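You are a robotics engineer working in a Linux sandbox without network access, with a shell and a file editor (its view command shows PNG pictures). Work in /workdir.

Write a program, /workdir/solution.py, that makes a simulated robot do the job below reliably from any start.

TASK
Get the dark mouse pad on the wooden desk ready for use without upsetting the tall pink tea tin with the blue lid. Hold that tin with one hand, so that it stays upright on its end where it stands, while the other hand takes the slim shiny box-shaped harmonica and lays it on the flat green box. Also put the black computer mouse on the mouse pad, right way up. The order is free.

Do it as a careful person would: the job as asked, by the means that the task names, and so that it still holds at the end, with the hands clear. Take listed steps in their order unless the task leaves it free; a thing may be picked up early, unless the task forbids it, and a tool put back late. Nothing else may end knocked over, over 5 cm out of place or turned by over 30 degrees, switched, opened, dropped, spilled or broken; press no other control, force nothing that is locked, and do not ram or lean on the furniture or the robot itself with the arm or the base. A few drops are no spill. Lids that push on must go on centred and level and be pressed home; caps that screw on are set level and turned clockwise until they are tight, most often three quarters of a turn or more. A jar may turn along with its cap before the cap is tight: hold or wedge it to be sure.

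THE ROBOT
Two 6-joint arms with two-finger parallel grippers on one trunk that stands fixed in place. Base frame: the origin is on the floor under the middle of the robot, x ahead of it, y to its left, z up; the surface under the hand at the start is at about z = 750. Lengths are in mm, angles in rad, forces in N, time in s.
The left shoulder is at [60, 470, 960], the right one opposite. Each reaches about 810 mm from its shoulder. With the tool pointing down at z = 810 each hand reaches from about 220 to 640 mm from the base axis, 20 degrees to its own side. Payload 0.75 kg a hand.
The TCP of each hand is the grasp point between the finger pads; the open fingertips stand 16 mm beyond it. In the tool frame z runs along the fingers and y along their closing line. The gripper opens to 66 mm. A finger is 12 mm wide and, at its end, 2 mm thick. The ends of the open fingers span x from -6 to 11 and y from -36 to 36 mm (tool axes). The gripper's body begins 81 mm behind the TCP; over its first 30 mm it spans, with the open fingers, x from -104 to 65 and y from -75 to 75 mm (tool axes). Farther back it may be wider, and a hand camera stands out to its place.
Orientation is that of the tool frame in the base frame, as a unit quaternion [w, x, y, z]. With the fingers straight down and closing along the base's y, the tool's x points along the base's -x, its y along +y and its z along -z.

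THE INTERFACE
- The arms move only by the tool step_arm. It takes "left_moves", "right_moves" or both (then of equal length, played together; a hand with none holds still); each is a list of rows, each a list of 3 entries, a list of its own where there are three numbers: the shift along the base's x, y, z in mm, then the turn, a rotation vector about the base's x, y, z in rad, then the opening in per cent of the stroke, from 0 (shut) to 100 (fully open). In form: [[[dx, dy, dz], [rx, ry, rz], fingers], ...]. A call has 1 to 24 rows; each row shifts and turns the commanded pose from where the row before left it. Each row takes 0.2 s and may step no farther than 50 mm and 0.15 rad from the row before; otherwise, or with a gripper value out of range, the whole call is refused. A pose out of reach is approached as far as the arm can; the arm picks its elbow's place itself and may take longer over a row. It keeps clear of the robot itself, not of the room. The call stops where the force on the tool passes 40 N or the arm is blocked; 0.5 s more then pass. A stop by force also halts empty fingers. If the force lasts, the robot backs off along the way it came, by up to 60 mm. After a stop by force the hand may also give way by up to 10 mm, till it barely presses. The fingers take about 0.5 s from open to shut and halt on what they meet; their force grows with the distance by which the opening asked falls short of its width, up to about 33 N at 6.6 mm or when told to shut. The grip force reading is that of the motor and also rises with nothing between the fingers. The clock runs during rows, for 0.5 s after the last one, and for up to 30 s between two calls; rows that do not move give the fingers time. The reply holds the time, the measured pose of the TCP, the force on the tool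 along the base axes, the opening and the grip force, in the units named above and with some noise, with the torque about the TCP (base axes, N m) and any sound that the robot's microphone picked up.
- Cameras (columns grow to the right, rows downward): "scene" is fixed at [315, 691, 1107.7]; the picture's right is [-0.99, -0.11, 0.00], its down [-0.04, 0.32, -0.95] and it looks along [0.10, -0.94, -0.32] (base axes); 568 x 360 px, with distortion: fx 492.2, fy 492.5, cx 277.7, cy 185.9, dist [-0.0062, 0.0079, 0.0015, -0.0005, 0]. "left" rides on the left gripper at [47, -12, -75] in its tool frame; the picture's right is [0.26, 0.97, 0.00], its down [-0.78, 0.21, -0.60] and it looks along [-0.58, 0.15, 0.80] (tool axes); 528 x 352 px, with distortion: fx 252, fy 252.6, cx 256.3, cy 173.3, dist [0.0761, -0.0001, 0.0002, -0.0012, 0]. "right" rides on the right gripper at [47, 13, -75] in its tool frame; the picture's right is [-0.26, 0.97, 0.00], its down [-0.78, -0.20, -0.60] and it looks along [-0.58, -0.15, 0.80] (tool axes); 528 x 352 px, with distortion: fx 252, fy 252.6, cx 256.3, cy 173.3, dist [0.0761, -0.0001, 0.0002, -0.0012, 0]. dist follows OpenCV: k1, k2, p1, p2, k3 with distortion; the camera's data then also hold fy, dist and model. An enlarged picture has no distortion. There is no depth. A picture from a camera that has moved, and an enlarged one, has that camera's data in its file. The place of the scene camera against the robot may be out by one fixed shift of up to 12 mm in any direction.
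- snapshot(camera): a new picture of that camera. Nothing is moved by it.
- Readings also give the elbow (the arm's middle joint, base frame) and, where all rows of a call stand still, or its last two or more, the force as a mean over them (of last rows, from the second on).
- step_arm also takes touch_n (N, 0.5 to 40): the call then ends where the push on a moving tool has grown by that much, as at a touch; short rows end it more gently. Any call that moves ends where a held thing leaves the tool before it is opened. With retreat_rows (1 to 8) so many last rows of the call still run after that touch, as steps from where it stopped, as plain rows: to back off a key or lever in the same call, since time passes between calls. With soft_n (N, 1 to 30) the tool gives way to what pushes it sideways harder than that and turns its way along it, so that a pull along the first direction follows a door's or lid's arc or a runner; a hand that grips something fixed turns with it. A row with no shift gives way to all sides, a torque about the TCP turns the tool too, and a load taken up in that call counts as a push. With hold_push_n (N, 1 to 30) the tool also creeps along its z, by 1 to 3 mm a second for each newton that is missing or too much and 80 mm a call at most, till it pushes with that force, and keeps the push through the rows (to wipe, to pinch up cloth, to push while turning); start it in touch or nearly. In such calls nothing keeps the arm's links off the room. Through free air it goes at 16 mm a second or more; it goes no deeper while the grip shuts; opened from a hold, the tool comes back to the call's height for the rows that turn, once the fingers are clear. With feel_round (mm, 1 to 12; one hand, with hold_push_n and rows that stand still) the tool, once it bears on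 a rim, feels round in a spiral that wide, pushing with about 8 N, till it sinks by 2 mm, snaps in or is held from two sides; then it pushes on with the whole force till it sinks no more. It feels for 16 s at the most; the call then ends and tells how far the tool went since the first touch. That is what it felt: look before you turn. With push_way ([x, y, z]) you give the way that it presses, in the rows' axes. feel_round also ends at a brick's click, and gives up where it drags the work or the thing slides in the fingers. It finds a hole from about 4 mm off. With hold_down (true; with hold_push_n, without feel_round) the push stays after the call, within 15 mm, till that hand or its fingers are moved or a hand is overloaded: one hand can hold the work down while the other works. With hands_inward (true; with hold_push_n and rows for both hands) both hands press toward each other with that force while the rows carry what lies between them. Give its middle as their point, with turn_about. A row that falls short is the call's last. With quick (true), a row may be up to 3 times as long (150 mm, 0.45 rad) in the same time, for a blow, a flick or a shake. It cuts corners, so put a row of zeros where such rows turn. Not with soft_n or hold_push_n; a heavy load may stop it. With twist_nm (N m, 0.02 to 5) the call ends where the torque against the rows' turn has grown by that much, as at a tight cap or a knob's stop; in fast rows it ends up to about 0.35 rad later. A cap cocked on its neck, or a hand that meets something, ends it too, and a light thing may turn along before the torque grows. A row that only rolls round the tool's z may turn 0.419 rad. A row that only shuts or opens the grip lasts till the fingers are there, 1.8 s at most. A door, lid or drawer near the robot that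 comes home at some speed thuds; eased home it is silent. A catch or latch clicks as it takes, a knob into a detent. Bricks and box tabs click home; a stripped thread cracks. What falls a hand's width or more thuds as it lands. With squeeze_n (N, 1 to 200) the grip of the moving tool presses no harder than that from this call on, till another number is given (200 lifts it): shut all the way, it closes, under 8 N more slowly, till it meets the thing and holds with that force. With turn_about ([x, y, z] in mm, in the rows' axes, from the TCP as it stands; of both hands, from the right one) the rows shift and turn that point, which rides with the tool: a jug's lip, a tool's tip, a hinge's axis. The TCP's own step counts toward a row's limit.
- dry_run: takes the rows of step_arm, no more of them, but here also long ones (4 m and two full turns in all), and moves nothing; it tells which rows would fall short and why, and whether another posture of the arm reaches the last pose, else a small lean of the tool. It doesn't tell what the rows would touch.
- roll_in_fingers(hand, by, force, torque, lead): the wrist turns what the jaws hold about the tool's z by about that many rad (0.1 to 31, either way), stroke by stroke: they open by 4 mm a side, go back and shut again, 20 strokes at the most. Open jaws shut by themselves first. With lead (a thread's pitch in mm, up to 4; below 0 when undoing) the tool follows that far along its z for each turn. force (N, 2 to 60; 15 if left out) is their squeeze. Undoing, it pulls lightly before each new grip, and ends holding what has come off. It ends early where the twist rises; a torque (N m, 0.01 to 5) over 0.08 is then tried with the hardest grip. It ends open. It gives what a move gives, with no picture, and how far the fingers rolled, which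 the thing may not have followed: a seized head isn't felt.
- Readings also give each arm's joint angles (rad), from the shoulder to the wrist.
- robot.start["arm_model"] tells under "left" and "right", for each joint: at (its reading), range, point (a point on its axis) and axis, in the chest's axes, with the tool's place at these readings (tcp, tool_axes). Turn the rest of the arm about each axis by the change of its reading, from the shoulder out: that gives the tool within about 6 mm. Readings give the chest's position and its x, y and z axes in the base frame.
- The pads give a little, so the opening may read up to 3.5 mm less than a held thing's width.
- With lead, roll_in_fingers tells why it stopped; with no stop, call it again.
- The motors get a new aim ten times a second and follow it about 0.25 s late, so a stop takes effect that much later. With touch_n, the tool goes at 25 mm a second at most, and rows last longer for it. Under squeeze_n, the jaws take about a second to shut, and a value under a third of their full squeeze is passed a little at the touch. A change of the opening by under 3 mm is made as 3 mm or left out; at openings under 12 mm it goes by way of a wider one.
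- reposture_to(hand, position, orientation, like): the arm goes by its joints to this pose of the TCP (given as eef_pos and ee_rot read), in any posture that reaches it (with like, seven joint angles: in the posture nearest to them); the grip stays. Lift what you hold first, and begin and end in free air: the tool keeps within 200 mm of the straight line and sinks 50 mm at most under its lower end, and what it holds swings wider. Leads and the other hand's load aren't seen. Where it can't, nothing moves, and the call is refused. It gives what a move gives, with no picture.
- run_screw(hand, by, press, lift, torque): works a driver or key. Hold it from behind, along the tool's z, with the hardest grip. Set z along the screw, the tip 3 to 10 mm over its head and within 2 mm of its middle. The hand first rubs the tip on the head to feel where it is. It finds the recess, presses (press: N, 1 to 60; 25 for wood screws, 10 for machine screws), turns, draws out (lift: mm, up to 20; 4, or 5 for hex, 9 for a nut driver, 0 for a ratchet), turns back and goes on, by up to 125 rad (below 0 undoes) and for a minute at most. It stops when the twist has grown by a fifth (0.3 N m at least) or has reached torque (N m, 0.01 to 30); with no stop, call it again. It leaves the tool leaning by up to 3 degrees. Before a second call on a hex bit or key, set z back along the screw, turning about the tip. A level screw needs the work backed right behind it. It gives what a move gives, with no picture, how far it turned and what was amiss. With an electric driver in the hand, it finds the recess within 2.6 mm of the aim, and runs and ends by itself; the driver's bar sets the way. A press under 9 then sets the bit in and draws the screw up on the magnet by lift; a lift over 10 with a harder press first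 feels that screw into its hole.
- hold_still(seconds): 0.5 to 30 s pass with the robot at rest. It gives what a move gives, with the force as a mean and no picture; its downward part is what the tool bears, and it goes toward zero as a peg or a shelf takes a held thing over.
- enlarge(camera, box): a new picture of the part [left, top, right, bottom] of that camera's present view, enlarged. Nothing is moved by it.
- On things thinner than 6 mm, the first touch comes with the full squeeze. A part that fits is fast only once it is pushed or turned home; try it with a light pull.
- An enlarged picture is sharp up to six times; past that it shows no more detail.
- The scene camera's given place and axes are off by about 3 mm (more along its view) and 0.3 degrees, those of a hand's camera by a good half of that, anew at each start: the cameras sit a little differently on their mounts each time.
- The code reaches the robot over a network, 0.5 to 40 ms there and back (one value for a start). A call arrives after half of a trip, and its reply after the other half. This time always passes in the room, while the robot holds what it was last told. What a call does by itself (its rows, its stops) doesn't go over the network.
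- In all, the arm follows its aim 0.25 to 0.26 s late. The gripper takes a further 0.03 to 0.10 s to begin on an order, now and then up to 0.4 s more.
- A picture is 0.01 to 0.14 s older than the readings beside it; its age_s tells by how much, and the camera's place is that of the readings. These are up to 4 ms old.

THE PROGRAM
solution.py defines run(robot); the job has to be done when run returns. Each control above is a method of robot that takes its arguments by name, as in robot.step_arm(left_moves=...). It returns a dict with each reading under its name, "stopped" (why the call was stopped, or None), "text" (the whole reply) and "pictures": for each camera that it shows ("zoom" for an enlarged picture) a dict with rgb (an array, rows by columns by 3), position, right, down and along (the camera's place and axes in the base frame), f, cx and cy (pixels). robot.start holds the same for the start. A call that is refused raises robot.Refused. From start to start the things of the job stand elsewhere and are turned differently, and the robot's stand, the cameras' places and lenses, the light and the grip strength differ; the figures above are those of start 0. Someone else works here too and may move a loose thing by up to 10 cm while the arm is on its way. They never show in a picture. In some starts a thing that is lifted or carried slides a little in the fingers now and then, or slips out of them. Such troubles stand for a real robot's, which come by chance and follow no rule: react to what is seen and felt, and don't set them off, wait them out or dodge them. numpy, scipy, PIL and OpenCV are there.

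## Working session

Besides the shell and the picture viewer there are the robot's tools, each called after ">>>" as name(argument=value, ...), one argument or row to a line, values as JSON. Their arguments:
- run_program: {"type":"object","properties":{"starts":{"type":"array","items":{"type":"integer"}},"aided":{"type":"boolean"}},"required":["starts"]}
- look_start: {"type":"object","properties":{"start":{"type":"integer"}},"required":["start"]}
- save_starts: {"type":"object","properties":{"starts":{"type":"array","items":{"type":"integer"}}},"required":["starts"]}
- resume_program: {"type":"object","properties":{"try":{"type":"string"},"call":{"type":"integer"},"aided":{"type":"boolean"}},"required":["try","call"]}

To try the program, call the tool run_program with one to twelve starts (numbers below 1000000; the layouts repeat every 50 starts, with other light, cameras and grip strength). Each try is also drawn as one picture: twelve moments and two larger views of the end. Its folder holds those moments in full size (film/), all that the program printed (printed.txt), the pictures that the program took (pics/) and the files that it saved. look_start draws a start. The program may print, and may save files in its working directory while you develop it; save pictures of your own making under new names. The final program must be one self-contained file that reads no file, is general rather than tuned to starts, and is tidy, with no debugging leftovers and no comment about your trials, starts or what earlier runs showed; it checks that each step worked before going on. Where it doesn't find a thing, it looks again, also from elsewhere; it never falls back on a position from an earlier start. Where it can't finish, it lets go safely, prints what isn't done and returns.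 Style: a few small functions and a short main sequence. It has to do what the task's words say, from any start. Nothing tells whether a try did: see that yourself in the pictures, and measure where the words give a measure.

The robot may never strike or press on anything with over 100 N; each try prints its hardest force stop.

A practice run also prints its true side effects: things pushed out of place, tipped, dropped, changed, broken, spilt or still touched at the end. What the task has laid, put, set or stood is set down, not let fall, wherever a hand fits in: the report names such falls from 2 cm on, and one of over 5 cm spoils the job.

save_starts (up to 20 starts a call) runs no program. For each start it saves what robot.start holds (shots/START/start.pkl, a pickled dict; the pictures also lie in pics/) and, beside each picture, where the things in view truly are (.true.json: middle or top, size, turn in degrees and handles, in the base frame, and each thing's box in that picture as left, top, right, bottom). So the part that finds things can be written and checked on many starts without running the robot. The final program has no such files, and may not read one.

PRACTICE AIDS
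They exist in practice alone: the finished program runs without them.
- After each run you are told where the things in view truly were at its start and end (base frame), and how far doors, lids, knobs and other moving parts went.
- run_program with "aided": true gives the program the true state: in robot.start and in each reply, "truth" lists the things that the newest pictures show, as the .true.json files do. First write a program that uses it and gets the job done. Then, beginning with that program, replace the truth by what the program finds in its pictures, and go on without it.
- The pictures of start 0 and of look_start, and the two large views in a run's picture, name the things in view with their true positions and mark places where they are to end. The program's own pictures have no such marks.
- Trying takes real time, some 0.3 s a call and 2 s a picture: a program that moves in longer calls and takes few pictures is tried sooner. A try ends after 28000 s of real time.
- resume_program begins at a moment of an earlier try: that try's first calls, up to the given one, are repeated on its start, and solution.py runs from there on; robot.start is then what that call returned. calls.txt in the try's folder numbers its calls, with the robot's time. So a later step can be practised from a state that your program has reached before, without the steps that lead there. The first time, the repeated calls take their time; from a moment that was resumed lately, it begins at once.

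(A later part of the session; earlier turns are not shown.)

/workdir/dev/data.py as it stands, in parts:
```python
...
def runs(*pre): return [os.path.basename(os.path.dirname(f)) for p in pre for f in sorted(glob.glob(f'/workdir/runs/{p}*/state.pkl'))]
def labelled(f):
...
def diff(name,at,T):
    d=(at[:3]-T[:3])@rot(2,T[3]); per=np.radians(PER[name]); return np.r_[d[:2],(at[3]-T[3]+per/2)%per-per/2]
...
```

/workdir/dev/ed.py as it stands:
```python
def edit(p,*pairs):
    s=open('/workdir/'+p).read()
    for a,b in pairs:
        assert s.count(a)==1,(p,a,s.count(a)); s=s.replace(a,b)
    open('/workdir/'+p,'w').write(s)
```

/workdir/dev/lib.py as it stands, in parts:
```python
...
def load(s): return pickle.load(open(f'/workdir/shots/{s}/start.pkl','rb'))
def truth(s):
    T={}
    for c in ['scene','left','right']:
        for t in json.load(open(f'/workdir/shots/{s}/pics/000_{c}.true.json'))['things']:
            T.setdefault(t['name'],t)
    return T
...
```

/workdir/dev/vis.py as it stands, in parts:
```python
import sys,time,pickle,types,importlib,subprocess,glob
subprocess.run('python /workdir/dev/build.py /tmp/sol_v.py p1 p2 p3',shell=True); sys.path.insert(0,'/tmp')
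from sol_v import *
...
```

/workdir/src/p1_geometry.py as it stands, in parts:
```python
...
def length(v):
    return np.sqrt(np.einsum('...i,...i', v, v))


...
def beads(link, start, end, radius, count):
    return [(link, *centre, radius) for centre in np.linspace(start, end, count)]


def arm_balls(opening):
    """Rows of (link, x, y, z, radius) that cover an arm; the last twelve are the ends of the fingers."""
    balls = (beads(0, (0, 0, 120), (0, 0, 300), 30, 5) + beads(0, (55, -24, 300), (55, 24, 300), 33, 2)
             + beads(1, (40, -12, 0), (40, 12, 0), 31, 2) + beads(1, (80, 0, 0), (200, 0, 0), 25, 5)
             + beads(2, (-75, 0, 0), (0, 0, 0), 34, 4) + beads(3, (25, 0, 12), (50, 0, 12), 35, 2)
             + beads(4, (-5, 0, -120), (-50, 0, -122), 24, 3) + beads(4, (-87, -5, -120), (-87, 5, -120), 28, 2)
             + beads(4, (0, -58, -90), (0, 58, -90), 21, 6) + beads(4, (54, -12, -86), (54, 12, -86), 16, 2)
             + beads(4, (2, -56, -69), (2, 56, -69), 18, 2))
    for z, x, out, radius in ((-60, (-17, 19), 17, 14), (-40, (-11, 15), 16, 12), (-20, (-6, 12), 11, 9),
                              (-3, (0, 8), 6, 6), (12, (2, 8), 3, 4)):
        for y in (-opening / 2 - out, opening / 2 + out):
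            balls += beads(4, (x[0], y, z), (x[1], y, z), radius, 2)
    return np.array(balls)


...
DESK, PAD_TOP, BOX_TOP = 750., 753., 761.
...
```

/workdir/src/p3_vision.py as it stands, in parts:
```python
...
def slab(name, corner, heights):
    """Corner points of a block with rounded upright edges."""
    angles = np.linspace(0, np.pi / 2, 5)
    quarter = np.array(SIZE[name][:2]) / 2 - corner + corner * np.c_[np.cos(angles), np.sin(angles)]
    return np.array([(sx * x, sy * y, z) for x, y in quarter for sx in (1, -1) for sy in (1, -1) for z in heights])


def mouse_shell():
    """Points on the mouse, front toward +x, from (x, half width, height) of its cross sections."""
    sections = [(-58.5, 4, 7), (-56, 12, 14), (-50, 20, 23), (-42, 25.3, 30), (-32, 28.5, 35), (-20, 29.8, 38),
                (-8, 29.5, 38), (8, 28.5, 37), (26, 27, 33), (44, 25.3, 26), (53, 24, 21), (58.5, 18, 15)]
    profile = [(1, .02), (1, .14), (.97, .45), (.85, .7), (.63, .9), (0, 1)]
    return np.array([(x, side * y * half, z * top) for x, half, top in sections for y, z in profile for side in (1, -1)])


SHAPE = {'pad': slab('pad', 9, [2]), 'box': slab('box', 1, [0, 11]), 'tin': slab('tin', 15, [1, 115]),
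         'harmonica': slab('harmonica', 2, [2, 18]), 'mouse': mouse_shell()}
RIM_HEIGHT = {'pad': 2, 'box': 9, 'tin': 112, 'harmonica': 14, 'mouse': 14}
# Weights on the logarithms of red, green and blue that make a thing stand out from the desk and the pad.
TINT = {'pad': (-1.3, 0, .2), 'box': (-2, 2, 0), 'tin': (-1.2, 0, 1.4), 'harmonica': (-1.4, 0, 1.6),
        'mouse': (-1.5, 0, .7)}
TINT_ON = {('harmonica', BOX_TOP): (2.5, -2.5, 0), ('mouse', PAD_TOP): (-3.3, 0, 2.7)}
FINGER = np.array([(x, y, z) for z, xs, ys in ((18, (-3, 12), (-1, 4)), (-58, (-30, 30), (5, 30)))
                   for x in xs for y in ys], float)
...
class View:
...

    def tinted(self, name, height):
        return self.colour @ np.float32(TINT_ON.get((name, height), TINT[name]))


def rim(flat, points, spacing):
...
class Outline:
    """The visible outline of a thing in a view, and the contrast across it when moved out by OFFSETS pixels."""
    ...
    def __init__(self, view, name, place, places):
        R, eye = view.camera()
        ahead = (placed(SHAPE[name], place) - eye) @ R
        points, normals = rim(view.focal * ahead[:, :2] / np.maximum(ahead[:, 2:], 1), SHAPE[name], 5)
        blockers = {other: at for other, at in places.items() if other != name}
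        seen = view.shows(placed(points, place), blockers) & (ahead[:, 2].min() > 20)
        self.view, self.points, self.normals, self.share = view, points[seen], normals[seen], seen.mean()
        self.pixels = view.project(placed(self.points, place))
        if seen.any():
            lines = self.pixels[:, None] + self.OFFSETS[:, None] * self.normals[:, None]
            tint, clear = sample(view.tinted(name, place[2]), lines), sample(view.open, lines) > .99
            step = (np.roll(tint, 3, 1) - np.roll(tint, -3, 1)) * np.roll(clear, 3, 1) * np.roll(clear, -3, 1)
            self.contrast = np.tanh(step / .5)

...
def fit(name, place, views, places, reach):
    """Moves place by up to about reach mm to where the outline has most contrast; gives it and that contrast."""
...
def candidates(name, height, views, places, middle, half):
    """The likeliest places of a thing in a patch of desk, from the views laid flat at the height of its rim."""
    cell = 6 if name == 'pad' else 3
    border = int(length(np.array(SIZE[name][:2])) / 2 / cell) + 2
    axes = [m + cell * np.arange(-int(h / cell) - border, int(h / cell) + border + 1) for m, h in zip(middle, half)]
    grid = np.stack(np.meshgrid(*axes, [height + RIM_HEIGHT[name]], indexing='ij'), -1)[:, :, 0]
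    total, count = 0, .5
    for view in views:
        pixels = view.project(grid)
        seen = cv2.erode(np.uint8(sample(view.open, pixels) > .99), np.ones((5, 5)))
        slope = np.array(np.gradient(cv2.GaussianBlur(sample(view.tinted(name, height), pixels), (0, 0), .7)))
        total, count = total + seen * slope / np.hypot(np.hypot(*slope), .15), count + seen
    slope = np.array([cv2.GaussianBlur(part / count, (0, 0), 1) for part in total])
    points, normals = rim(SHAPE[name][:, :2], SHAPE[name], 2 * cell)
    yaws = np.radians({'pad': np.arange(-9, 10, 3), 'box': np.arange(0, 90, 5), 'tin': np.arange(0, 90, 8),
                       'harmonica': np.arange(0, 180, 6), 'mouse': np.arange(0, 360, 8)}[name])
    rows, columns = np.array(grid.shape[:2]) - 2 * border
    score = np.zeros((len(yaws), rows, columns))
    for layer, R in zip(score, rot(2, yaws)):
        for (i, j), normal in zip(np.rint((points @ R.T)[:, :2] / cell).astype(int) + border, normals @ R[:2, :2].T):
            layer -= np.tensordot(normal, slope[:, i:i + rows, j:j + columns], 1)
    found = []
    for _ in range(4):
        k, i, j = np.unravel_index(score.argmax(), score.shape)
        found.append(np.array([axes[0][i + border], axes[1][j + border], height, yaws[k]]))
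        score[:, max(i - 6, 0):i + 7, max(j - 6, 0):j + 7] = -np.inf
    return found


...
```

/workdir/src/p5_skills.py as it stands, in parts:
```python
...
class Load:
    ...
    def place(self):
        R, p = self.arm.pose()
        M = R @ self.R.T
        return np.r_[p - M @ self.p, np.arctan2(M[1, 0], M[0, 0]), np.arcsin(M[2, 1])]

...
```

```bash
cd /workdir; cat > /tmp/e3.py <<'E'
import sys; sys.path.insert(0,'/workdir/dev')
from ed import edit
edit('src/p1_geometry.py',
('''             + beads(4, (0, -58, -90), (0, 58, -90), 21, 6) + beads(4, (54, -12, -86), (54, 12, -86), 16, 2)
             + beads(4, (2, -56, -69), (2, 56, -69), 18, 2))''',
'''             + beads(4, (-8, -65, -88), (-8, 65, -88), 17, 6) + beads(4, (11, -65, -88), (11, 65, -88), 17, 6)
             + beads(4, (54, -12, -86), (54, 12, -86), 16, 2))'''))
edit('src/p3_vision.py',
('''SHAPE = {'pad': slab('pad', 9, [2]), 'box': slab('box', 1, [0, 11]), 'tin': slab('tin', 15, [1, 115]),
         'harmonica': slab('harmonica', 2, [2, 18]), 'mouse': mouse_shell()}
RIM_HEIGHT = {'pad': 2, 'box': 9, 'tin': 112, 'harmonica': 14, 'mouse': 14}
''','''# Of the harmonica only the top cover shows: its sides mirror what it lies on.
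SHAPE = {'pad': slab('pad', 9, [2]), 'box': slab('box', 1, [0, 11]), 'tin': slab('tin', 15, [1, 115]),
         'harmonica': slab('harmonica', 1, [20]) * (.96, .9, 1), 'mouse': mouse_shell()}
RIM_HEIGHT = {'pad': 2, 'box': 9, 'tin': 112, 'harmonica': 20, 'mouse': 14}
'''),
("'harmonica': (-1.4, 0, 1.6)","'harmonica': (-1.7, -1.8, 3.7)"),
("TINT_ON = {('harmonica', BOX_TOP): (2.5, -2.5, 0), ('mouse', PAD_TOP): (-3.3, 0, 2.7)}\n",""),
("'mouse': (-1.5, 0, .7)}","'mouse': (-3.3, 0, 2.7)}"),
('''
    def tinted(self, name, height):
        return self.colour @ np.float32(TINT_ON.get((name, height), TINT[name]))
''','''
    def tinted(self, name):
        return self.colour @ np.float32(TINT[name])
'''),
("view.tinted(name, place[2])","view.tinted(name)"),
("view.tinted(name, height)","view.tinted(name)"),
)
E
python /tmp/e3.py; cd dev; export OMP_NUM_THREADS=1 OPENBLAS_NUM_THREADS=1; cat > mb.py <<'E'
from data import *
import multiprocessing as mp
R=[labelled(f) for f in runs('019','020','021','022','023')]
for r in R:
    L=pickle.load(open(f'/workdir/runs/{r[0].run}/log.pkl','rb'))[3]
    for v,l in zip(r,L): v.w=l[3]
name=sys.argv[2]
U=[v for r in R for v in r if name in v.seen and v.w>60 and Outline(v,name,v.truth[name],v.truth).share>.5 and (v.index>=9 or v.index%3==1)]
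base=SHAPE[name].copy()
def trial(cfg):
    w,k=cfg; TINT[name]=w; SHAPE[name]=base*k; rng=np.random.default_rng(1); E=[]
    for v in U:
        T=v.truth[name]; d=rng.uniform(-1,1,3)*(7,7,.1); at=T+np.r_[d[:2],0,d[2]]
        p,q=fit(name,at,[v],v.truth,12); a=rng.uniform(0,6.3); far=T+np.r_[rng.uniform(30,70)*np.array([np.cos(a),np.sin(a)]),0,rng.uniform(-.5,.5)]
        p2,q2=fit(name,far,[v],{'room':v.truth['room']},12)
        rev=fit(name,T+(0,0,0,np.pi),[v],v.truth,10)[1] if name=='mouse' else 0
        E.append([*diff(name,p,T),q,(v.index>8)+(T[2]>751 and name=='mouse'),q2*(length(p2[:2]-T[:2])>12),q-rev])
    E=np.array(E); o=str(cfg)
    for m in(0,1,2):
        e=E[E[:,4]==m]; a=np.abs(e)
        if len(e): o+='\n   n%d bias %s along %.1f %.0f across %.1f %.0f yaw %.2f q %.2f %.2f %.2f false %.2f %.2f rev %.2f %.2f'%(len(e),e[:,:2].mean(0).round(1),np.median(a[:,0]),a[:,0].max(),np.median(a[:,1]),a[:,1].max(),np.percentile(a[:,2],90),*np.percentile(e[:,3],[0,5,50]),*np.percentile(e[:,5],[90,100]),*np.percentile(e[:,6],[0,50]))
    return o
if __name__=='__main__':
    with mp.Pool(2) as p:
        for o in p.imap(trial,eval(sys.argv[1])): print(o,flush=True)
E
python mb.py "[(w,1) for w in ((-1.5,0,.7),(-3.3,0,2.7),(-2.4,0,1.7),(-3.3,1.3,1.3),(-4,2,1.5),(-3,1,1))]" mouse; python mb.py "[(TINT['harmonica'],1)]" harmonica; python mb.py "[(TINT['tin'],1),((-2,0,2.2),1),((-1,-1.5,2.8),1)]" tin;  python mb.py "[(TINT['box'],1)]" box
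```

```text
((-1.5, 0, 0.7), 1)
   n23 bias [-0.4  0.3] along 1.0 3 across 0.7 4 yaw 0.04 q 0.67 0.68 0.79 false 0.32 0.39 rev -0.01 0.10
   n131 bias [-0.1  0.5] along 0.8 23 across 1.1 17 yaw 0.04 q 0.22 0.44 0.67 false 0.20 0.33 rev -0.16 0.14
   n30 bias [0.1 0. ] along 2.8 11 across 0.9 4 yaw 0.07 q 0.19 0.26 0.35 false 0.17 0.32 rev -0.02 0.05
((-3.3, 0, 2.7), 1)
   n23 bias [0.  0.4] along 2.0 5 across 1.4 3 yaw 0.06 q 0.85 0.85 0.91 false 0.43 0.55 rev -0.08 0.07
   n131 bias [0.3 0.6] along 1.2 23 across 1.5 15 yaw 0.06 q 0.25 0.63 0.80 false 0.27 0.41 rev 0.00 0.10
   n30 bias [-1.   0.4] along 1.1 13 across 1.2 3 yaw 0.07 q 0.35 0.43 0.55 false 0.27 0.32 rev -0.06 0.04
((-2.4, 0, 1.7), 1)
   n23 bias [-0.   0.4] along 1.5 5 across 1.0 4 yaw 0.06 q 0.78 0.80 0.87 false 0.40 0.48 rev -0.04 0.08
   n131 bias [0.1 0.5] along 1.1 23 across 1.3 16 yaw 0.04 q 0.24 0.56 0.75 false 0.24 0.39 rev -0.03 0.11
   n30 bias [-0.3  0.3] along 1.7 10 across 1.1 3 yaw 0.07 q 0.28 0.33 0.46 false 0.22 0.32 rev -0.01 0.06
((-3.3, 1.3, 1.3), 1)
   n23 bias [-0.1  0.4] along 1.6 4 across 1.1 3 yaw 0.06 q 0.79 0.80 0.87 false 0.41 0.53 rev -0.05 0.08
   n131 bias [0.2 0.6] along 1.1 23 across 1.4 16 yaw 0.05 q 0.24 0.56 0.74 false 0.25 0.39 rev 0.00 0.11
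   n30 bias [-0.5  0.2] along 1.5 10 across 1.2 3 yaw 0.06 q 0.31 0.37 0.48 false 0.23 0.32 rev 0.00 0.06
((-4, 2, 1.5), 1)
   n23 bias [-0.1  0.4] along 2.1 5 across 1.2 4 yaw 0.07 q 0.77 0.80 0.85 false 0.42 0.59 rev -0.06 0.08
   n131 bias [0.3 0.8] along 1.5 22 across 1.7 11 yaw 0.06 q 0.23 0.59 0.74 false 0.26 0.38 rev -0.02 0.11
   n30 bias [-0.8  0.2] along 1.0 10 across 1.3 3 yaw 0.08 q 0.34 0.39 0.51 false 0.27 0.28 rev -0.04 0.03
((-3, 1, 1), 1)
   n23 bias [-0.3  0.4] along 1.3 4 across 0.8 4 yaw 0.05 q 0.81 0.81 0.90 false 0.40 0.50 rev -0.01 0.06
   n131 bias [0.1 0.5] along 0.9 23 across 1.3 17 yaw 0.04 q 0.24 0.55 0.78 false 0.25 0.41 rev -0.16 0.13
   n30 bias [0.6 0.2] along 2.2 10 across 0.7 3 yaw 0.06 q 0.32 0.34 0.50 false 0.23 0.36 rev -0.01 0.07
((-1.7, -1.8, 3.7), 1)
   n54 bias [-0.1  0.9] along 0.7 11 across 1.0 4 yaw 0.04 q 0.64 0.67 0.81 false 0.45 0.64 rev 0.64 0.81
   n120 bias [1.1 1.3] along 1.3 17 across 1.9 14 yaw 0.05 q 0.44 0.58 0.77 false 0.44 0.80 rev 0.44 0.77
((-1.2, 0, 1.4), 1)
   n32 bias [0.  0.1] along 0.8 2 across 1.0 5 yaw 0.03 q 0.68 0.68 0.77 false 0.33 0.43 rev 0.68 0.77
   n60 bias [ 0.5 -0.2] along 1.2 11 across 1.1 8 yaw 0.03 q 0.20 0.58 0.73 false 0.32 0.48 rev 0.20 0.73
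((-2, 0, 2.2), 1)
   n32 bias [0.  0.1] along 0.8 2 across 0.9 5 yaw 0.04 q 0.76 0.79 0.86 false 0.40 0.54 rev 0.76 0.86
   n60 bias [ 0.4 -0.3] along 1.3 11 across 1.0 8 yaw 0.03 q 0.29 0.69 0.82 false 0.37 0.55 rev 0.29 0.82
((-1, -1.5, 2.8), 1)
   n32 bias [0.  0.3] along 0.9 3 across 0.9 5 yaw 0.03 q 0.80 0.84 0.89 false 0.38 0.52 rev 0.80 0.89
   n60 bias [ 0.3 -0.2] along 1.2 8 across 1.0 5 yaw 0.03 q 0.44 0.73 0.87 false 0.36 0.54 rev 0.44 0.87
((-2, 2, 0), 1)
   n17 bias [-0.1 -0.5] along 1.3 3 across 1.3 4 yaw 0.02 q 0.82 0.84 0.89 false 0.52 0.61 rev 0.82 0.89
   n30 bias [0.9 0.6] along 1.1 12 across 1.6 18 yaw 0.02 q 0.35 0.76 0.84 false 0.38 0.69 rev 0.35 0.84
```

```bash
cd /workdir; wc -l src/*.py; cat src/p1_geometry.py src/p2_arm.py
```

```text
  187 src/p1_geometry.py
  141 src/p2_arm.py
  187 src/p3_vision.py
  137 src/p4_survey.py
  419 src/p5_skills.py
   30 src/w2_mouse.py
   29 src/w3_zoom.py
   35 src/w4_roll.py
   38 src/w5_drag.py
   41 src/x0_log.py
   23 src/x1_slack.py
 1267 total
"""Hold the tea tin while the harmonica goes onto the green box, then put the mouse on its pad.

Lengths are in mm and angles in rad. A thing's place is (x, y, z of its underside, yaw).
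"""
from itertools import accumulate

import cv2
import numpy as np
from scipy.optimize import least_squares
from scipy.spatial.transform import Rotation

RNG = np.random.default_rng(0)
UP = np.array([0., 0, 1])


class Trouble(Exception):
    """A step could not be done."""


# ---------------------------------------------------------------- geometry

def rot(axis, angle):
    """Rotation matrices about the x, y or z axis (0, 1, 2)."""
    angle = np.asarray(angle, float)
    i, j = (axis + 1) % 3, (axis + 2) % 3
    R = np.zeros(angle.shape + (3, 3))
    R[..., axis, axis] = 1
    R[..., i, i] = R[..., j, j] = np.cos(angle)
    R[..., j, i], R[..., i, j] = np.sin(angle), -np.sin(angle)
    return R


def turn(vector):
    return Rotation.from_rotvec(vector).as_matrix()


def turn_between(start, end):
    return Rotation.from_matrix(end @ start.T).as_rotvec()


def apply(R, v):
    return np.einsum('...ij,...j->...i', R, v)


def length(v):
    return np.sqrt(np.einsum('...i,...i', v, v))


def placed(points, place):
    """Points of a thing's own frame in the base frame."""
    return points @ rot(2, place[3]).T + place[:3]


def optimise(cost, low, high, first=1500, rounds=8):
    """Random search in a box for the row of least cost; cost takes many rows at once."""
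    low, high = np.array(low, float), np.array(high, float)
    rows = RNG.uniform(low, high, (first, len(low)))
    costs = cost(rows)
    for spread in np.geomspace(.15, .015, rounds):
        best = np.argsort(costs)[:20]
        tries = np.repeat(rows[best], 12, 0)
        tries = np.clip(tries + RNG.normal(0, spread, tries.shape) * (high - low), low, high)
        rows, costs = np.vstack([rows[best], tries]), np.r_[costs[best], cost(tries)]
    return rows[np.argmin(costs)], costs.min()


# ---------------------------------------------------------------- the robot's build

SHOULDER = {'left': np.array([60., 470, 960]), 'right': np.array([60., -470, 960])}
JOINT_SIGNS = {'left': np.array([-1, 1, 1, -1, 1, -1]), 'right': np.ones(6)}
UPPER_ARM, FOREARM, HAND = np.array([59.55, 0, 300]), 300., 199.7
JOINT_LOW = np.array([-2.9, -1.7, .55, -2.8, .2, -2.95])
JOINT_HIGH = np.array([2.9, 1.18, 3.0, 2.8, 2.12, 2.95])
FLANGE = rot(1, np.pi / 2)
DOWN = np.diag([-1., 1, -1])
STROKE = 66.
FINGERTIP = np.array([5., 0, 16])


def link_frames(side, q):
    """Axes and origin of upper arm, forearm, wrist, hand and tool for joint angles q."""
    upper = rot(2, q[..., 0]) @ rot(1, q[..., 1])
    elbow = SHOULDER[side] + upper @ UPPER_ARM
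    fore = upper @ rot(1, q[..., 2] - np.pi / 2)
    wrist = elbow + FOREARM * fore[..., 0]
    rolled = fore @ rot(0, q[..., 3])
    bent = rolled @ rot(1, q[..., 4])
    tool = bent @ rot(0, q[..., 5]) @ FLANGE
    return [(upper, SHOULDER[side] + 0 * elbow), (fore, elbow), (rolled, wrist), (bent, wrist),
            (tool, wrist + HAND * tool[..., 2])]


def tool_pose(side, q):
    return link_frames(side, q)[-1]


def joints_for(side, R, p):
    """Joint angles for tool poses; a pose out of reach gives an elbow beyond its limit."""
    w = p - HAND * R[..., 2] - SHOULDER[side]
    upper, kink, far = length(UPPER_ARM), np.arctan2(UPPER_ARM[0], UPPER_ARM[2]), length(w)
    at_shoulder = np.arccos(np.clip((upper**2 + far**2 - FOREARM**2) / (2 * upper * far), -1, 1))
    at_elbow = np.arccos(np.clip((upper**2 + FOREARM**2 - far**2) / (2 * upper * FOREARM), -1, 1))
    q1 = np.arctan2(w[..., 1], w[..., 0])
    q2 = np.arctan2(length(w[..., :2]), w[..., 2]) - at_shoulder - kink
    q3 = np.pi - at_elbow + kink - np.maximum(far - upper - FOREARM, 0) / 100
    M = np.swapaxes(rot(2, q1) @ rot(1, q2 + q3 - np.pi / 2), -1, -2) @ R @ FLANGE.T
    return np.stack([q1, q2, q3, np.arctan2(M[..., 1, 0], -M[..., 2, 0]),
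                     np.arccos(np.clip(M[..., 0, 0], -1, 1)), np.arctan2(M[..., 0, 1], M[..., 0, 2])], -1)


def beads(link, start, end, radius, count):
    return [(link, *centre, radius) for centre in np.linspace(start, end, count)]


def arm_balls(opening):
    """Rows of (link, x, y, z, radius) that cover an arm; the last twelve are the ends of the fingers."""
    balls = (beads(0, (0, 0, 120), (0, 0, 300), 30, 5) + beads(0, (55, -24, 300), (55, 24, 300), 33, 2)
             + beads(1, (40, -12, 0), (40, 12, 0), 31, 2) + beads(1, (80, 0, 0), (200, 0, 0), 25, 5)
             + beads(2, (-75, 0, 0), (0, 0, 0), 34, 4) + beads(3, (25, 0, 12), (50, 0, 12), 35, 2)
             + beads(4, (-5, 0, -120), (-50, 0, -122), 24, 3) + beads(4, (-87, -5, -120), (-87, 5, -120), 28, 2)
             + beads(4, (-8, -65, -88), (-8, 65, -88), 17, 6) + beads(4, (11, -65, -88), (11, 65, -88), 17, 6)
             + beads(4, (54, -12, -86), (54, 12, -86), 16, 2))
    for z, x, out, radius in ((-60, (-17, 19), 17, 14), (-40, (-11, 15), 16, 12), (-20, (-6, 12), 11, 9),
                              (-3, (0, 8), 6, 6), (12, (2, 8), 3, 4)):
        for y in (-opening / 2 - out, opening / 2 + out):
            balls += beads(4, (x[0], y, z), (x[1], y, z), radius, 2)
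    return np.array(balls)


def ball_centres(side, q, balls):
    frames = link_frames(side, q)
    return np.concatenate([origin[..., None, :] + balls[balls[:, 0] == link, 1:4] @ np.swapaxes(R, -1, -2)
                           for link, (R, origin) in enumerate(frames)], -2)


# ---------------------------------------------------------------- the desk and its things

DESK, PAD_TOP, BOX_TOP = 750., 753., 761.
SIZE = {'pad': (270, 328, 3), 'box': (105, 105, 11), 'tin': (76, 76, 116),
        'harmonica': (102, 28, 21), 'mouse': (117, 63, 38)}

# The furniture, in the frame of the room (where the mouse pad was first seen): blocks (two corners) and rods (two ends, radius).
BLOCKS = np.array([[(-177, -620, 0), (245, -343, 398)],      # computer case
                   [(170, -110, 125), (230, 455, 465)],      # monitor
                   [(125, -30, 455), (230, 390, 515)],       # its lamp
                   [(200, -110, 0), (400, 455, 150)],        # what stands under it
                   [(101, -310, 0), (245, -166, 5)],         # coaster
                   [(-50, 160, 0), (105, 490, 40)]], float)  # keyboard
RODS = [((222, -253, 0), (222, -253, 240), 42),              # bottle
        ((-204, 208, 250), (-222, 191, 170), 42),            # microphone
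        ((-222, 191, 170), (-235, 183, 105), 26),            # its plug
        ((-187, 229, 155), (-146, 274, 155), 28),            # its boom
        ((-146, 274, 155), (92, 515, 250), 30),
        ((11, 430, 260), (77, 499, 300), 36),
        ((92, 515, 250), (234, 657, 65), 35)]
TRUNK = np.array([(-400, -900, 700), (175, 900, 835)], float)


def block_distance(points, low, high):
    beyond = np.maximum(low - points, points - high)
    return length(np.maximum(beyond, 0)) + np.minimum(beyond.max(-1), 0)


def rod_distance(points, start, end, radius):
    way = np.subtract(end, start)
    share = np.clip((points - start) @ way / (way @ way), 0, 1)
    return length(points - start - share[..., None] * way) - radius


def thing_distance(points, name, place):
    half, rounding = np.array(SIZE[name]) / 2, min(SIZE[name]) / 6
    own = (points - place[:3]) @ rot(2, place[3]) - half * UP
    return block_distance(own, rounding - half, half - rounding) - rounding


def core(name):
    """Rows of (x, y, z, radius): balls along the middle of a thing that about fill it."""
    long, wide, high = SIZE[name]
    return np.array([(x, 0, high / 2, wide / 2) for x in np.linspace(wide - long, long - wide, 5) / 2])


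def room_distance(points, places):
    """Distance from points to the furniture, the robot's trunk and the given things."""
    own = (points - places['room'][:3]) @ rot(2, places['room'][3])
    return np.min([block_distance(own, *block) for block in BLOCKS] + [rod_distance(own, *rod) for rod in RODS]
                  + [block_distance(points, *TRUNK)]
                  + [thing_distance(points, name, at) for name, at in places.items() if name not in ('room', 'pad')], 0)


# ---------------------------------------------------------------- moving an arm

STILL = (0 * UP, 0 * UP)
NO_LOAD = np.zeros((0, 5))


class Arm:
    """One arm. Its joint angles and poses are the readings corrected by the calibration."""
    SLACK = .021  # the shoulder's friction gives way only once the command leads it by this angle

    def __init__(self, robot, side):
        self.robot, self.side, self.reading, self.opening = robot, side, robot.start, STROKE
        self.error = np.zeros(12)  # joint offsets, then turn and shift of the camera on its mount
        self.other, self.lead, self.bearing, self.load = None, 0, 0, NO_LOAD
        picture, (R, p) = robot.start['pictures'][side], self.pose()
        axes = np.array([picture['right'], picture['down'], picture['along']]).T
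        self.mount = Rotation.from_matrix(R.T @ axes).as_matrix(), R.T @ (picture['position'] - p)

    def read(self, name):
        return np.array(self.reading[f'{self.side}_{name}'])

    def read_joints(self):
        return np.delete(self.read('joint angles'), 2) * JOINT_SIGNS[self.side]

    def joints(self):
        return self.read_joints() + self.error[:6]

    def pose(self):
        return tool_pose(self.side, self.joints())

    def step(self, rows, **options):
        """Plays rows of (shift, turn); tells whether all of them ran.

        A stop takes the lead from both arms, so an arm that is to keep bearing down takes that up again.
        """
        if self.other.bearing and not self.other.lead:
            self.other.press(self.other.bearing)
        rows = [[list(map(float, shift)), list(map(float, spin)), 100 * self.opening / STROKE] for shift, spin in rows]
        for first in range(0, len(rows), 24):
            moves = {f'{self.side}_moves': rows[first:first + 24]}
            self.reading = self.other.reading = self.robot.step_arm(**moves, **options)
            if self.reading['stopped']:
                self.lead = self.other.lead = 0
                return False
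        return True

    def follow(self, path, pace=28):
        """Goes through a list of joint angles, by about pace mm a row; tells whether nothing stopped it."""
        q = densely(np.vstack([self.joints(), *path]), .002) - self.error[:6]
        leads = list(accumulate(8 * np.diff(q[:, 1]), lambda lead, more: np.clip(lead + more, -self.SLACK, self.SLACK),
                                initial=self.lead))
        q[:, 1] += leads
        self.lead = leads[-1]
        R, p = tool_pose(self.side, q)
        time = np.r_[0, np.cumsum(np.maximum(length(np.diff(p, axis=0)), 250 * np.abs(np.diff(q, axis=0)).sum(1)))]
        marks = np.abs(time - np.linspace(0, time[-1], int(time[-1] / pace) + 2)[:, None]).argmin(1)
        return self.step([(p[b] - p[a], turn_between(R[a], R[b])) for a, b in zip(marks, marks[1:])] + [STILL])

    def settle(self, R, p, within, pace=14):
        """Goes straight to a pose and makes up for what the soft joints leave short; tells whether it got there."""
        for _ in range(4):
            now_R, now_p = self.pose()
            if length(p - now_p) < within and length(turn_between(now_R, R)) < within / 75:
                break
            if not self.follow([joints_for(self.side, R, np.linspace(now_p, p, 6)[1:])], pace):
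                break
        return length(p - self.pose()[1]) < 2 * within

    def press(self, depth):
        """Bears down by the soft shoulder alone, about half a newton a millimetre; tells how far the tool sank."""
        q, p = self.joints(), self.pose()[1]
        q[1] += depth / length(p - SHOULDER[self.side])
        if self.follow([q], 3):
            self.lead += q[1] - self.joints()[1]
        return p[2] - self.pose()[1][2]

    def grip(self, opening, **options):
        self.opening = opening
        return self.step([STILL] * 3, **options)

    def clearance(self, q, places, opening=STROKE, other_q=None, low=False):
        """Room in mm round the arm and its load at q; below zero also where a joint is beyond its limit.

        With low, the ends of the fingers and the load may come down to the desk.
        """
        balls, other = np.vstack([arm_balls(opening), self.load]), arm_balls(STROKE)
        centres = ball_centres(self.side, q, balls)
        others = ball_centres(self.other.side, self.other.joints() if other_q is None else other_q, other)
        apart = np.sqrt(np.maximum((centres**2).sum(-1)[..., None] - 2 * centres @ others.T + (others**2).sum(-1), 0))
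        gaps = np.minimum(room_distance(centres, places), (apart - other[:, 4]).min(-1) - 15) - balls[:, 4]
        above = (centres[..., 2] - balls[:, 4])[..., :-12 - len(self.load) if low else None] - PAD_TOP + 6
        joint_room = np.minimum(q - JOINT_LOW, JOINT_HIGH - q).min(-1)
        return np.minimum(np.minimum(gaps.min(-1), above.min(-1)), np.where(joint_room > 0, np.inf, 300 * joint_room))

    def travel(self, goal, places):
        """Goes round the obstacles to the joint angles goal."""
        for _ in range(4):
            if self.follow(route(self.joints(), goal, lambda q: self.clearance(q, places))):
                return
        raise Trouble(f'the {self.side} arm is blocked')


def densely(path, step):
    return np.vstack([np.linspace(a, b, int(np.abs(b - a).max() / step) + 2) for a, b in zip(path, path[1:])])


def route(start, goal, clearance):
    """A short path in joint space, by two random trees; only its ends may pass close to things."""
    ends, spare = np.array([start, goal]), clearance(np.array([start, goal])) - 3

    def free_part(a, b):
        q = densely([a, b], .03)
        need = np.minimum(wanted, (spare + 40 * length(q[:, None] - ends)).min(1))
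        return q[np.cumprod(clearance(q) >= need) > 0]

    def free(a, b):
        part = free_part(a, b)
        return len(part) and np.allclose(part[-1], b)

    wanted, trees = 30, [[[start]], [[goal]]]
    if free(start, goal):
        return [goal]
    for count in range(2400):
        wanted = 30 - count / 100
        tree, opposite = trees[count % 2], trees[1 - count % 2]
        aim = np.clip(start + (goal - start) * RNG.random() + RNG.normal(0, .5, 6), JOINT_LOW, JOINT_HIGH)
        branch = min(tree, key=lambda path: length(path[-1] - aim))
        part = free_part(branch[-1], aim)
        if len(part) > 2:
            tree.append(branch + [part[-2]])
            other = min(opposite, key=lambda path: length(path[-1] - part[-2]))
            if free(part[-2], other[-1]):
                path = densely((tree[-1] + other[::-1])[::-1 if count % 2 else 1], .1)
                for _ in range(80):
                    a, b = sorted(RNG.choice(len(path), 2, replace=False))
                    if free(path[a], path[b]):
                        path[a:b + 1] = np.linspace(path[a], path[b], b + 1 - a)
                return path
    raise Trouble('there is no free way for the arm')
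```

```bash
cd /workdir; cat src/p3_vision.py
```

```text
# ---------------------------------------------------------------- finding things in pictures

def slab(name, corner, heights):
    """Corner points of a block with rounded upright edges."""
    angles = np.linspace(0, np.pi / 2, 5)
    quarter = np.array(SIZE[name][:2]) / 2 - corner + corner * np.c_[np.cos(angles), np.sin(angles)]
    return np.array([(sx * x, sy * y, z) for x, y in quarter for sx in (1, -1) for sy in (1, -1) for z in heights])


def mouse_shell():
    """Points on the mouse, front toward +x, from (x, half width, height) of its cross sections."""
    sections = [(-58.5, 4, 7), (-56, 12, 14), (-50, 20, 23), (-42, 25.3, 30), (-32, 28.5, 35), (-20, 29.8, 38),
                (-8, 29.5, 38), (8, 28.5, 37), (26, 27, 33), (44, 25.3, 26), (53, 24, 21), (58.5, 18, 15)]
    profile = [(1, .02), (1, .14), (.97, .45), (.85, .7), (.63, .9), (0, 1)]
    return np.array([(x, side * y * half, z * top) for x, half, top in sections for y, z in profile for side in (1, -1)])


# Of the harmonica only the top cover shows: its sides mirror what it lies on.
SHAPE = {'pad': slab('pad', 9, [2]), 'box': slab('box', 1, [0, 11]), 'tin': slab('tin', 15, [1, 115]),
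         'harmonica': slab('harmonica', 1, [20]) * (.96, .9, 1), 'mouse': mouse_shell()}
RIM_HEIGHT = {'pad': 2, 'box': 9, 'tin': 112, 'harmonica': 20, 'mouse': 14}
# Weights on the logarithms of red, green and blue that make a thing stand out from the desk and the pad.
TINT = {'pad': (-1.3, 0, .2), 'box': (-2, 2, 0), 'tin': (-1.2, 0, 1.4), 'harmonica': (-1.7, -1.8, 3.7),
        'mouse': (-3.3, 0, 2.7)}
FINGER = np.array([(x, y, z) for z, xs, ys in ((18, (-3, 12), (-1, 4)), (-58, (-30, 30), (5, 30)))
                   for x in xs for y in ys], float)


def sample(image, pixels):
    flat = pixels.reshape(len(pixels), -1, 2).astype(np.float32)
    return cv2.remap(image, flat, None, cv2.INTER_LINEAR).reshape(pixels.shape[:-1] + image.shape[2:])


class View:
    """A new picture from a hand's camera."""

    def __init__(self, arm):
        picture = arm.robot.snapshot(camera=arm.side)['pictures'][arm.side]
        self.arm, self.q = arm, arm.read_joints()
        self.focal, self.centre = np.array([picture['f'], picture.get('fy', picture['f'])]), [picture['cx'], picture['cy']]
        self.distortion = picture.get('dist', np.zeros(5))
        self.colour = np.log(cv2.GaussianBlur(picture['rgb'].astype(np.float32), (0, 0), .8) + 6)
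        self.open = np.zeros(self.colour.shape[:2], np.float32)
        self.open[2:-2, 2:-2] = 1
        R, p = arm.pose()
        for side in (1, -1):
            finger = (FINGER + (0, arm.read('grip_width') / 2, 0)) * (1, side, 1)
            cv2.fillConvexPoly(self.open, cv2.convexHull(self.project(p + finger @ R.T).astype(np.int32)), 0)

    def camera(self, error=None):
        error = self.arm.error if error is None else error
        R, p = tool_pose(self.arm.side, self.q + error[:6])
        return R @ turn(error[6:9]) @ self.arm.mount[0], p + R @ (self.arm.mount[1] + error[9:])

    def project(self, points, error=None):
        R, eye = self.camera(error)
        ahead = (points - eye) @ R
        flat = ahead[..., :2] / np.maximum(ahead[..., 2:], 1)
        square = np.minimum((flat**2).sum(-1, keepdims=True), 2)
        return flat * (1 + self.distortion[0] * square + self.distortion[1] * square**2) * self.focal + self.centre

    def shows(self, points, blockers):
        """Which points are in the picture and hidden neither by the fingers nor by the blockers."""
        seen = sample(self.open, self.project(points)) > .99
        if blockers:
            rays = points + np.geomspace(.01, .9, 14)[:, None, None] * (self.camera()[1] - points)
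            seen &= room_distance(rays, blockers).min(0) > 2
        return seen

    def tinted(self, name):
        return self.colour @ np.float32(TINT[name])


def rim(flat, points, spacing):
    """Evenly spaced points round the hull of flat, with the hull's outward normals there."""
    hull = cv2.convexHull(flat.astype(np.float32), returnPoints=False).ravel()
    hull = np.r_[hull, hull[0]]
    sides = np.diff(flat[hull], axis=0)
    run = np.r_[0, np.cumsum(length(sides))]
    at = np.linspace(0, run[-1], int(np.clip(run[-1] / spacing, 24, 160)), endpoint=False)
    along = sides[np.searchsorted(run, at, 'right') - 1]
    return (np.array([np.interp(at, run, column) for column in points[hull].T]).T,
            along[:, ::-1] * (1, -1) / length(along)[:, None])


class Outline:
    """The visible outline of a thing in a view, and the contrast across it when moved out by OFFSETS pixels."""
    OFFSETS = np.arange(-50, 50.1, .5)

    def __init__(self, view, name, place, places):
        R, eye = view.camera()
        ahead = (placed(SHAPE[name], place) - eye) @ R
        points, normals = rim(view.focal * ahead[:, :2] / np.maximum(ahead[:, 2:], 1), SHAPE[name], 5)
        blockers = {other: at for other, at in places.items() if other != name}
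        seen = view.shows(placed(points, place), blockers) & (ahead[:, 2].min() > 20)
        self.view, self.points, self.normals, self.share = view, points[seen], normals[seen], seen.mean()
        self.pixels = view.project(placed(self.points, place))
        if seen.any():
            lines = self.pixels[:, None] + self.OFFSETS[:, None] * self.normals[:, None]
            tint, clear = sample(view.tinted(name), lines), sample(view.open, lines) > .99
            step = (np.roll(tint, 3, 1) - np.roll(tint, -3, 1)) * np.roll(clear, 3, 1) * np.roll(clear, -3, 1)
            self.contrast = np.tanh(step / .5)

    def shift(self, place, error=None):
        """How many pixels outward the outline of a thing at place lies."""
        return ((self.view.project(placed(self.points, place), error) - self.pixels) * self.normals).sum(-1)

    def edges(self, around, window):
        """The likeliest edge near the given offsets, and its strength."""
        weighted = self.contrast * np.exp(-.5 * ((self.OFFSETS - around[:, None]) / window)**2)
        return self.OFFSETS[weighted.argmax(1)], np.maximum(weighted.max(1), 0)


def outlines(name, place, views, places):
    return [line for line in (Outline(view, name, place, places) for view in views) if line.share > .12]


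def fit(name, place, views, places, reach):
    """Moves place by up to about reach mm to where the outline has most contrast; gives it and that contrast."""
    quality = 0
    for span in (reach, reach / 3, 2):
        lines = outlines(name, place, views, places)
        if not lines:
            return place, 0
        steps = np.diag([1, 1, 0, 1.6 / SIZE[name][0]])[[0, 1, 3]]
        slopes = np.vstack([np.array([line.shift(place + step) for step in steps]).T for line in lines])
        contrast = cv2.GaussianBlur(np.vstack([line.contrast for line in lines]), (31, 1), .5 + span / 5)

        def cost(moves):
            columns = (moves @ slopes.T - Outline.OFFSETS[0]) * 2
            return -sample(contrast, np.dstack(np.broadcast_arrays(columns, np.arange(len(slopes))))).mean(1)

        move, least = optimise(cost, [-span] * 3, [span] * 3, 800, 4)
        place, quality = place + move @ steps, -least
    return place, quality


def candidates(name, height, views, places, middle, half):
    """The likeliest places of a thing in a patch of desk, from the views laid flat at the height of its rim."""
    cell = 6 if name == 'pad' else 3
    border = int(length(np.array(SIZE[name][:2])) / 2 / cell) + 2
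    axes = [m + cell * np.arange(-int(h / cell) - border, int(h / cell) + border + 1) for m, h in zip(middle, half)]
    grid = np.stack(np.meshgrid(*axes, [height + RIM_HEIGHT[name]], indexing='ij'), -1)[:, :, 0]
    total, count = 0, .5
    for view in views:
        pixels = view.project(grid)
        seen = cv2.erode(np.uint8(sample(view.open, pixels) > .99), np.ones((5, 5)))
        slope = np.array(np.gradient(cv2.GaussianBlur(sample(view.tinted(name), pixels), (0, 0), .7)))
        total, count = total + seen * slope / np.hypot(np.hypot(*slope), .15), count + seen
    slope = np.array([cv2.GaussianBlur(part / count, (0, 0), 1) for part in total])
    points, normals = rim(SHAPE[name][:, :2], SHAPE[name], 2 * cell)
    yaws = np.radians({'pad': np.arange(-9, 10, 3), 'box': np.arange(0, 90, 5), 'tin': np.arange(0, 90, 8),
                       'harmonica': np.arange(0, 180, 6), 'mouse': np.arange(0, 360, 8)}[name])
    rows, columns = np.array(grid.shape[:2]) - 2 * border
    score = np.zeros((len(yaws), rows, columns))
    for layer, R in zip(score, rot(2, yaws)):
        for (i, j), normal in zip(np.rint((points @ R.T)[:, :2] / cell).astype(int) + border, normals @ R[:2, :2].T):
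            layer -= np.tensordot(normal, slope[:, i:i + rows, j:j + columns], 1)
    found = []
    for _ in range(4):
        k, i, j = np.unravel_index(score.argmax(), score.shape)
        found.append(np.array([axes[0][i + border], axes[1][j + border], height, yaws[k]]))
        score[:, max(i - 6, 0):i + 7, max(j - 6, 0):j + 7] = -np.inf
    return found


def calibrate(arms, views, places):
    """Fits the arms' joint offsets, the cameras' mounts and the pad's place to the pad's edges in all views."""
    usual = np.tile(np.r_[np.full(6, .05), np.full(3, .005), np.full(3, 1.8)], 2)
    rough, _ = fit('pad', places['pad'], views[-1:], places, 45)
    for window in (5, 3, 1.5):
        pad, lines = places['pad'], outlines('pad', places['pad'], views, places)
        edges = [line.edges(line.shift(rough if window == 5 and line.view is views[-1] else pad), window)
                 for line in lines]

        def misfit(v):
            errors = dict(zip(arms, np.split(v[:24] * usual, 2)))
            place = pad + (v[24], v[25], 0, v[26] / 100)
            gaps = np.concatenate([(line.shift(place, errors[line.view.arm]) - offset) * strength
                                   for line, (offset, strength) in zip(lines, edges)])
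            return np.r_[gaps / (1 + (gaps / window * 2)**2)**.25 / 1.5, v[:24], v[24:26] / 100, place[3] / .02]

        v = least_squares(misfit, np.r_[np.concatenate([arm.error for arm in arms]) / usual, 0, 0, 0], max_nfev=12).x
        arms[0].error, arms[1].error = np.split(v[:24] * usual, 2)
        places['room'] = places['pad'] = pad + (v[24], v[25], 0, v[26] / 100)
```

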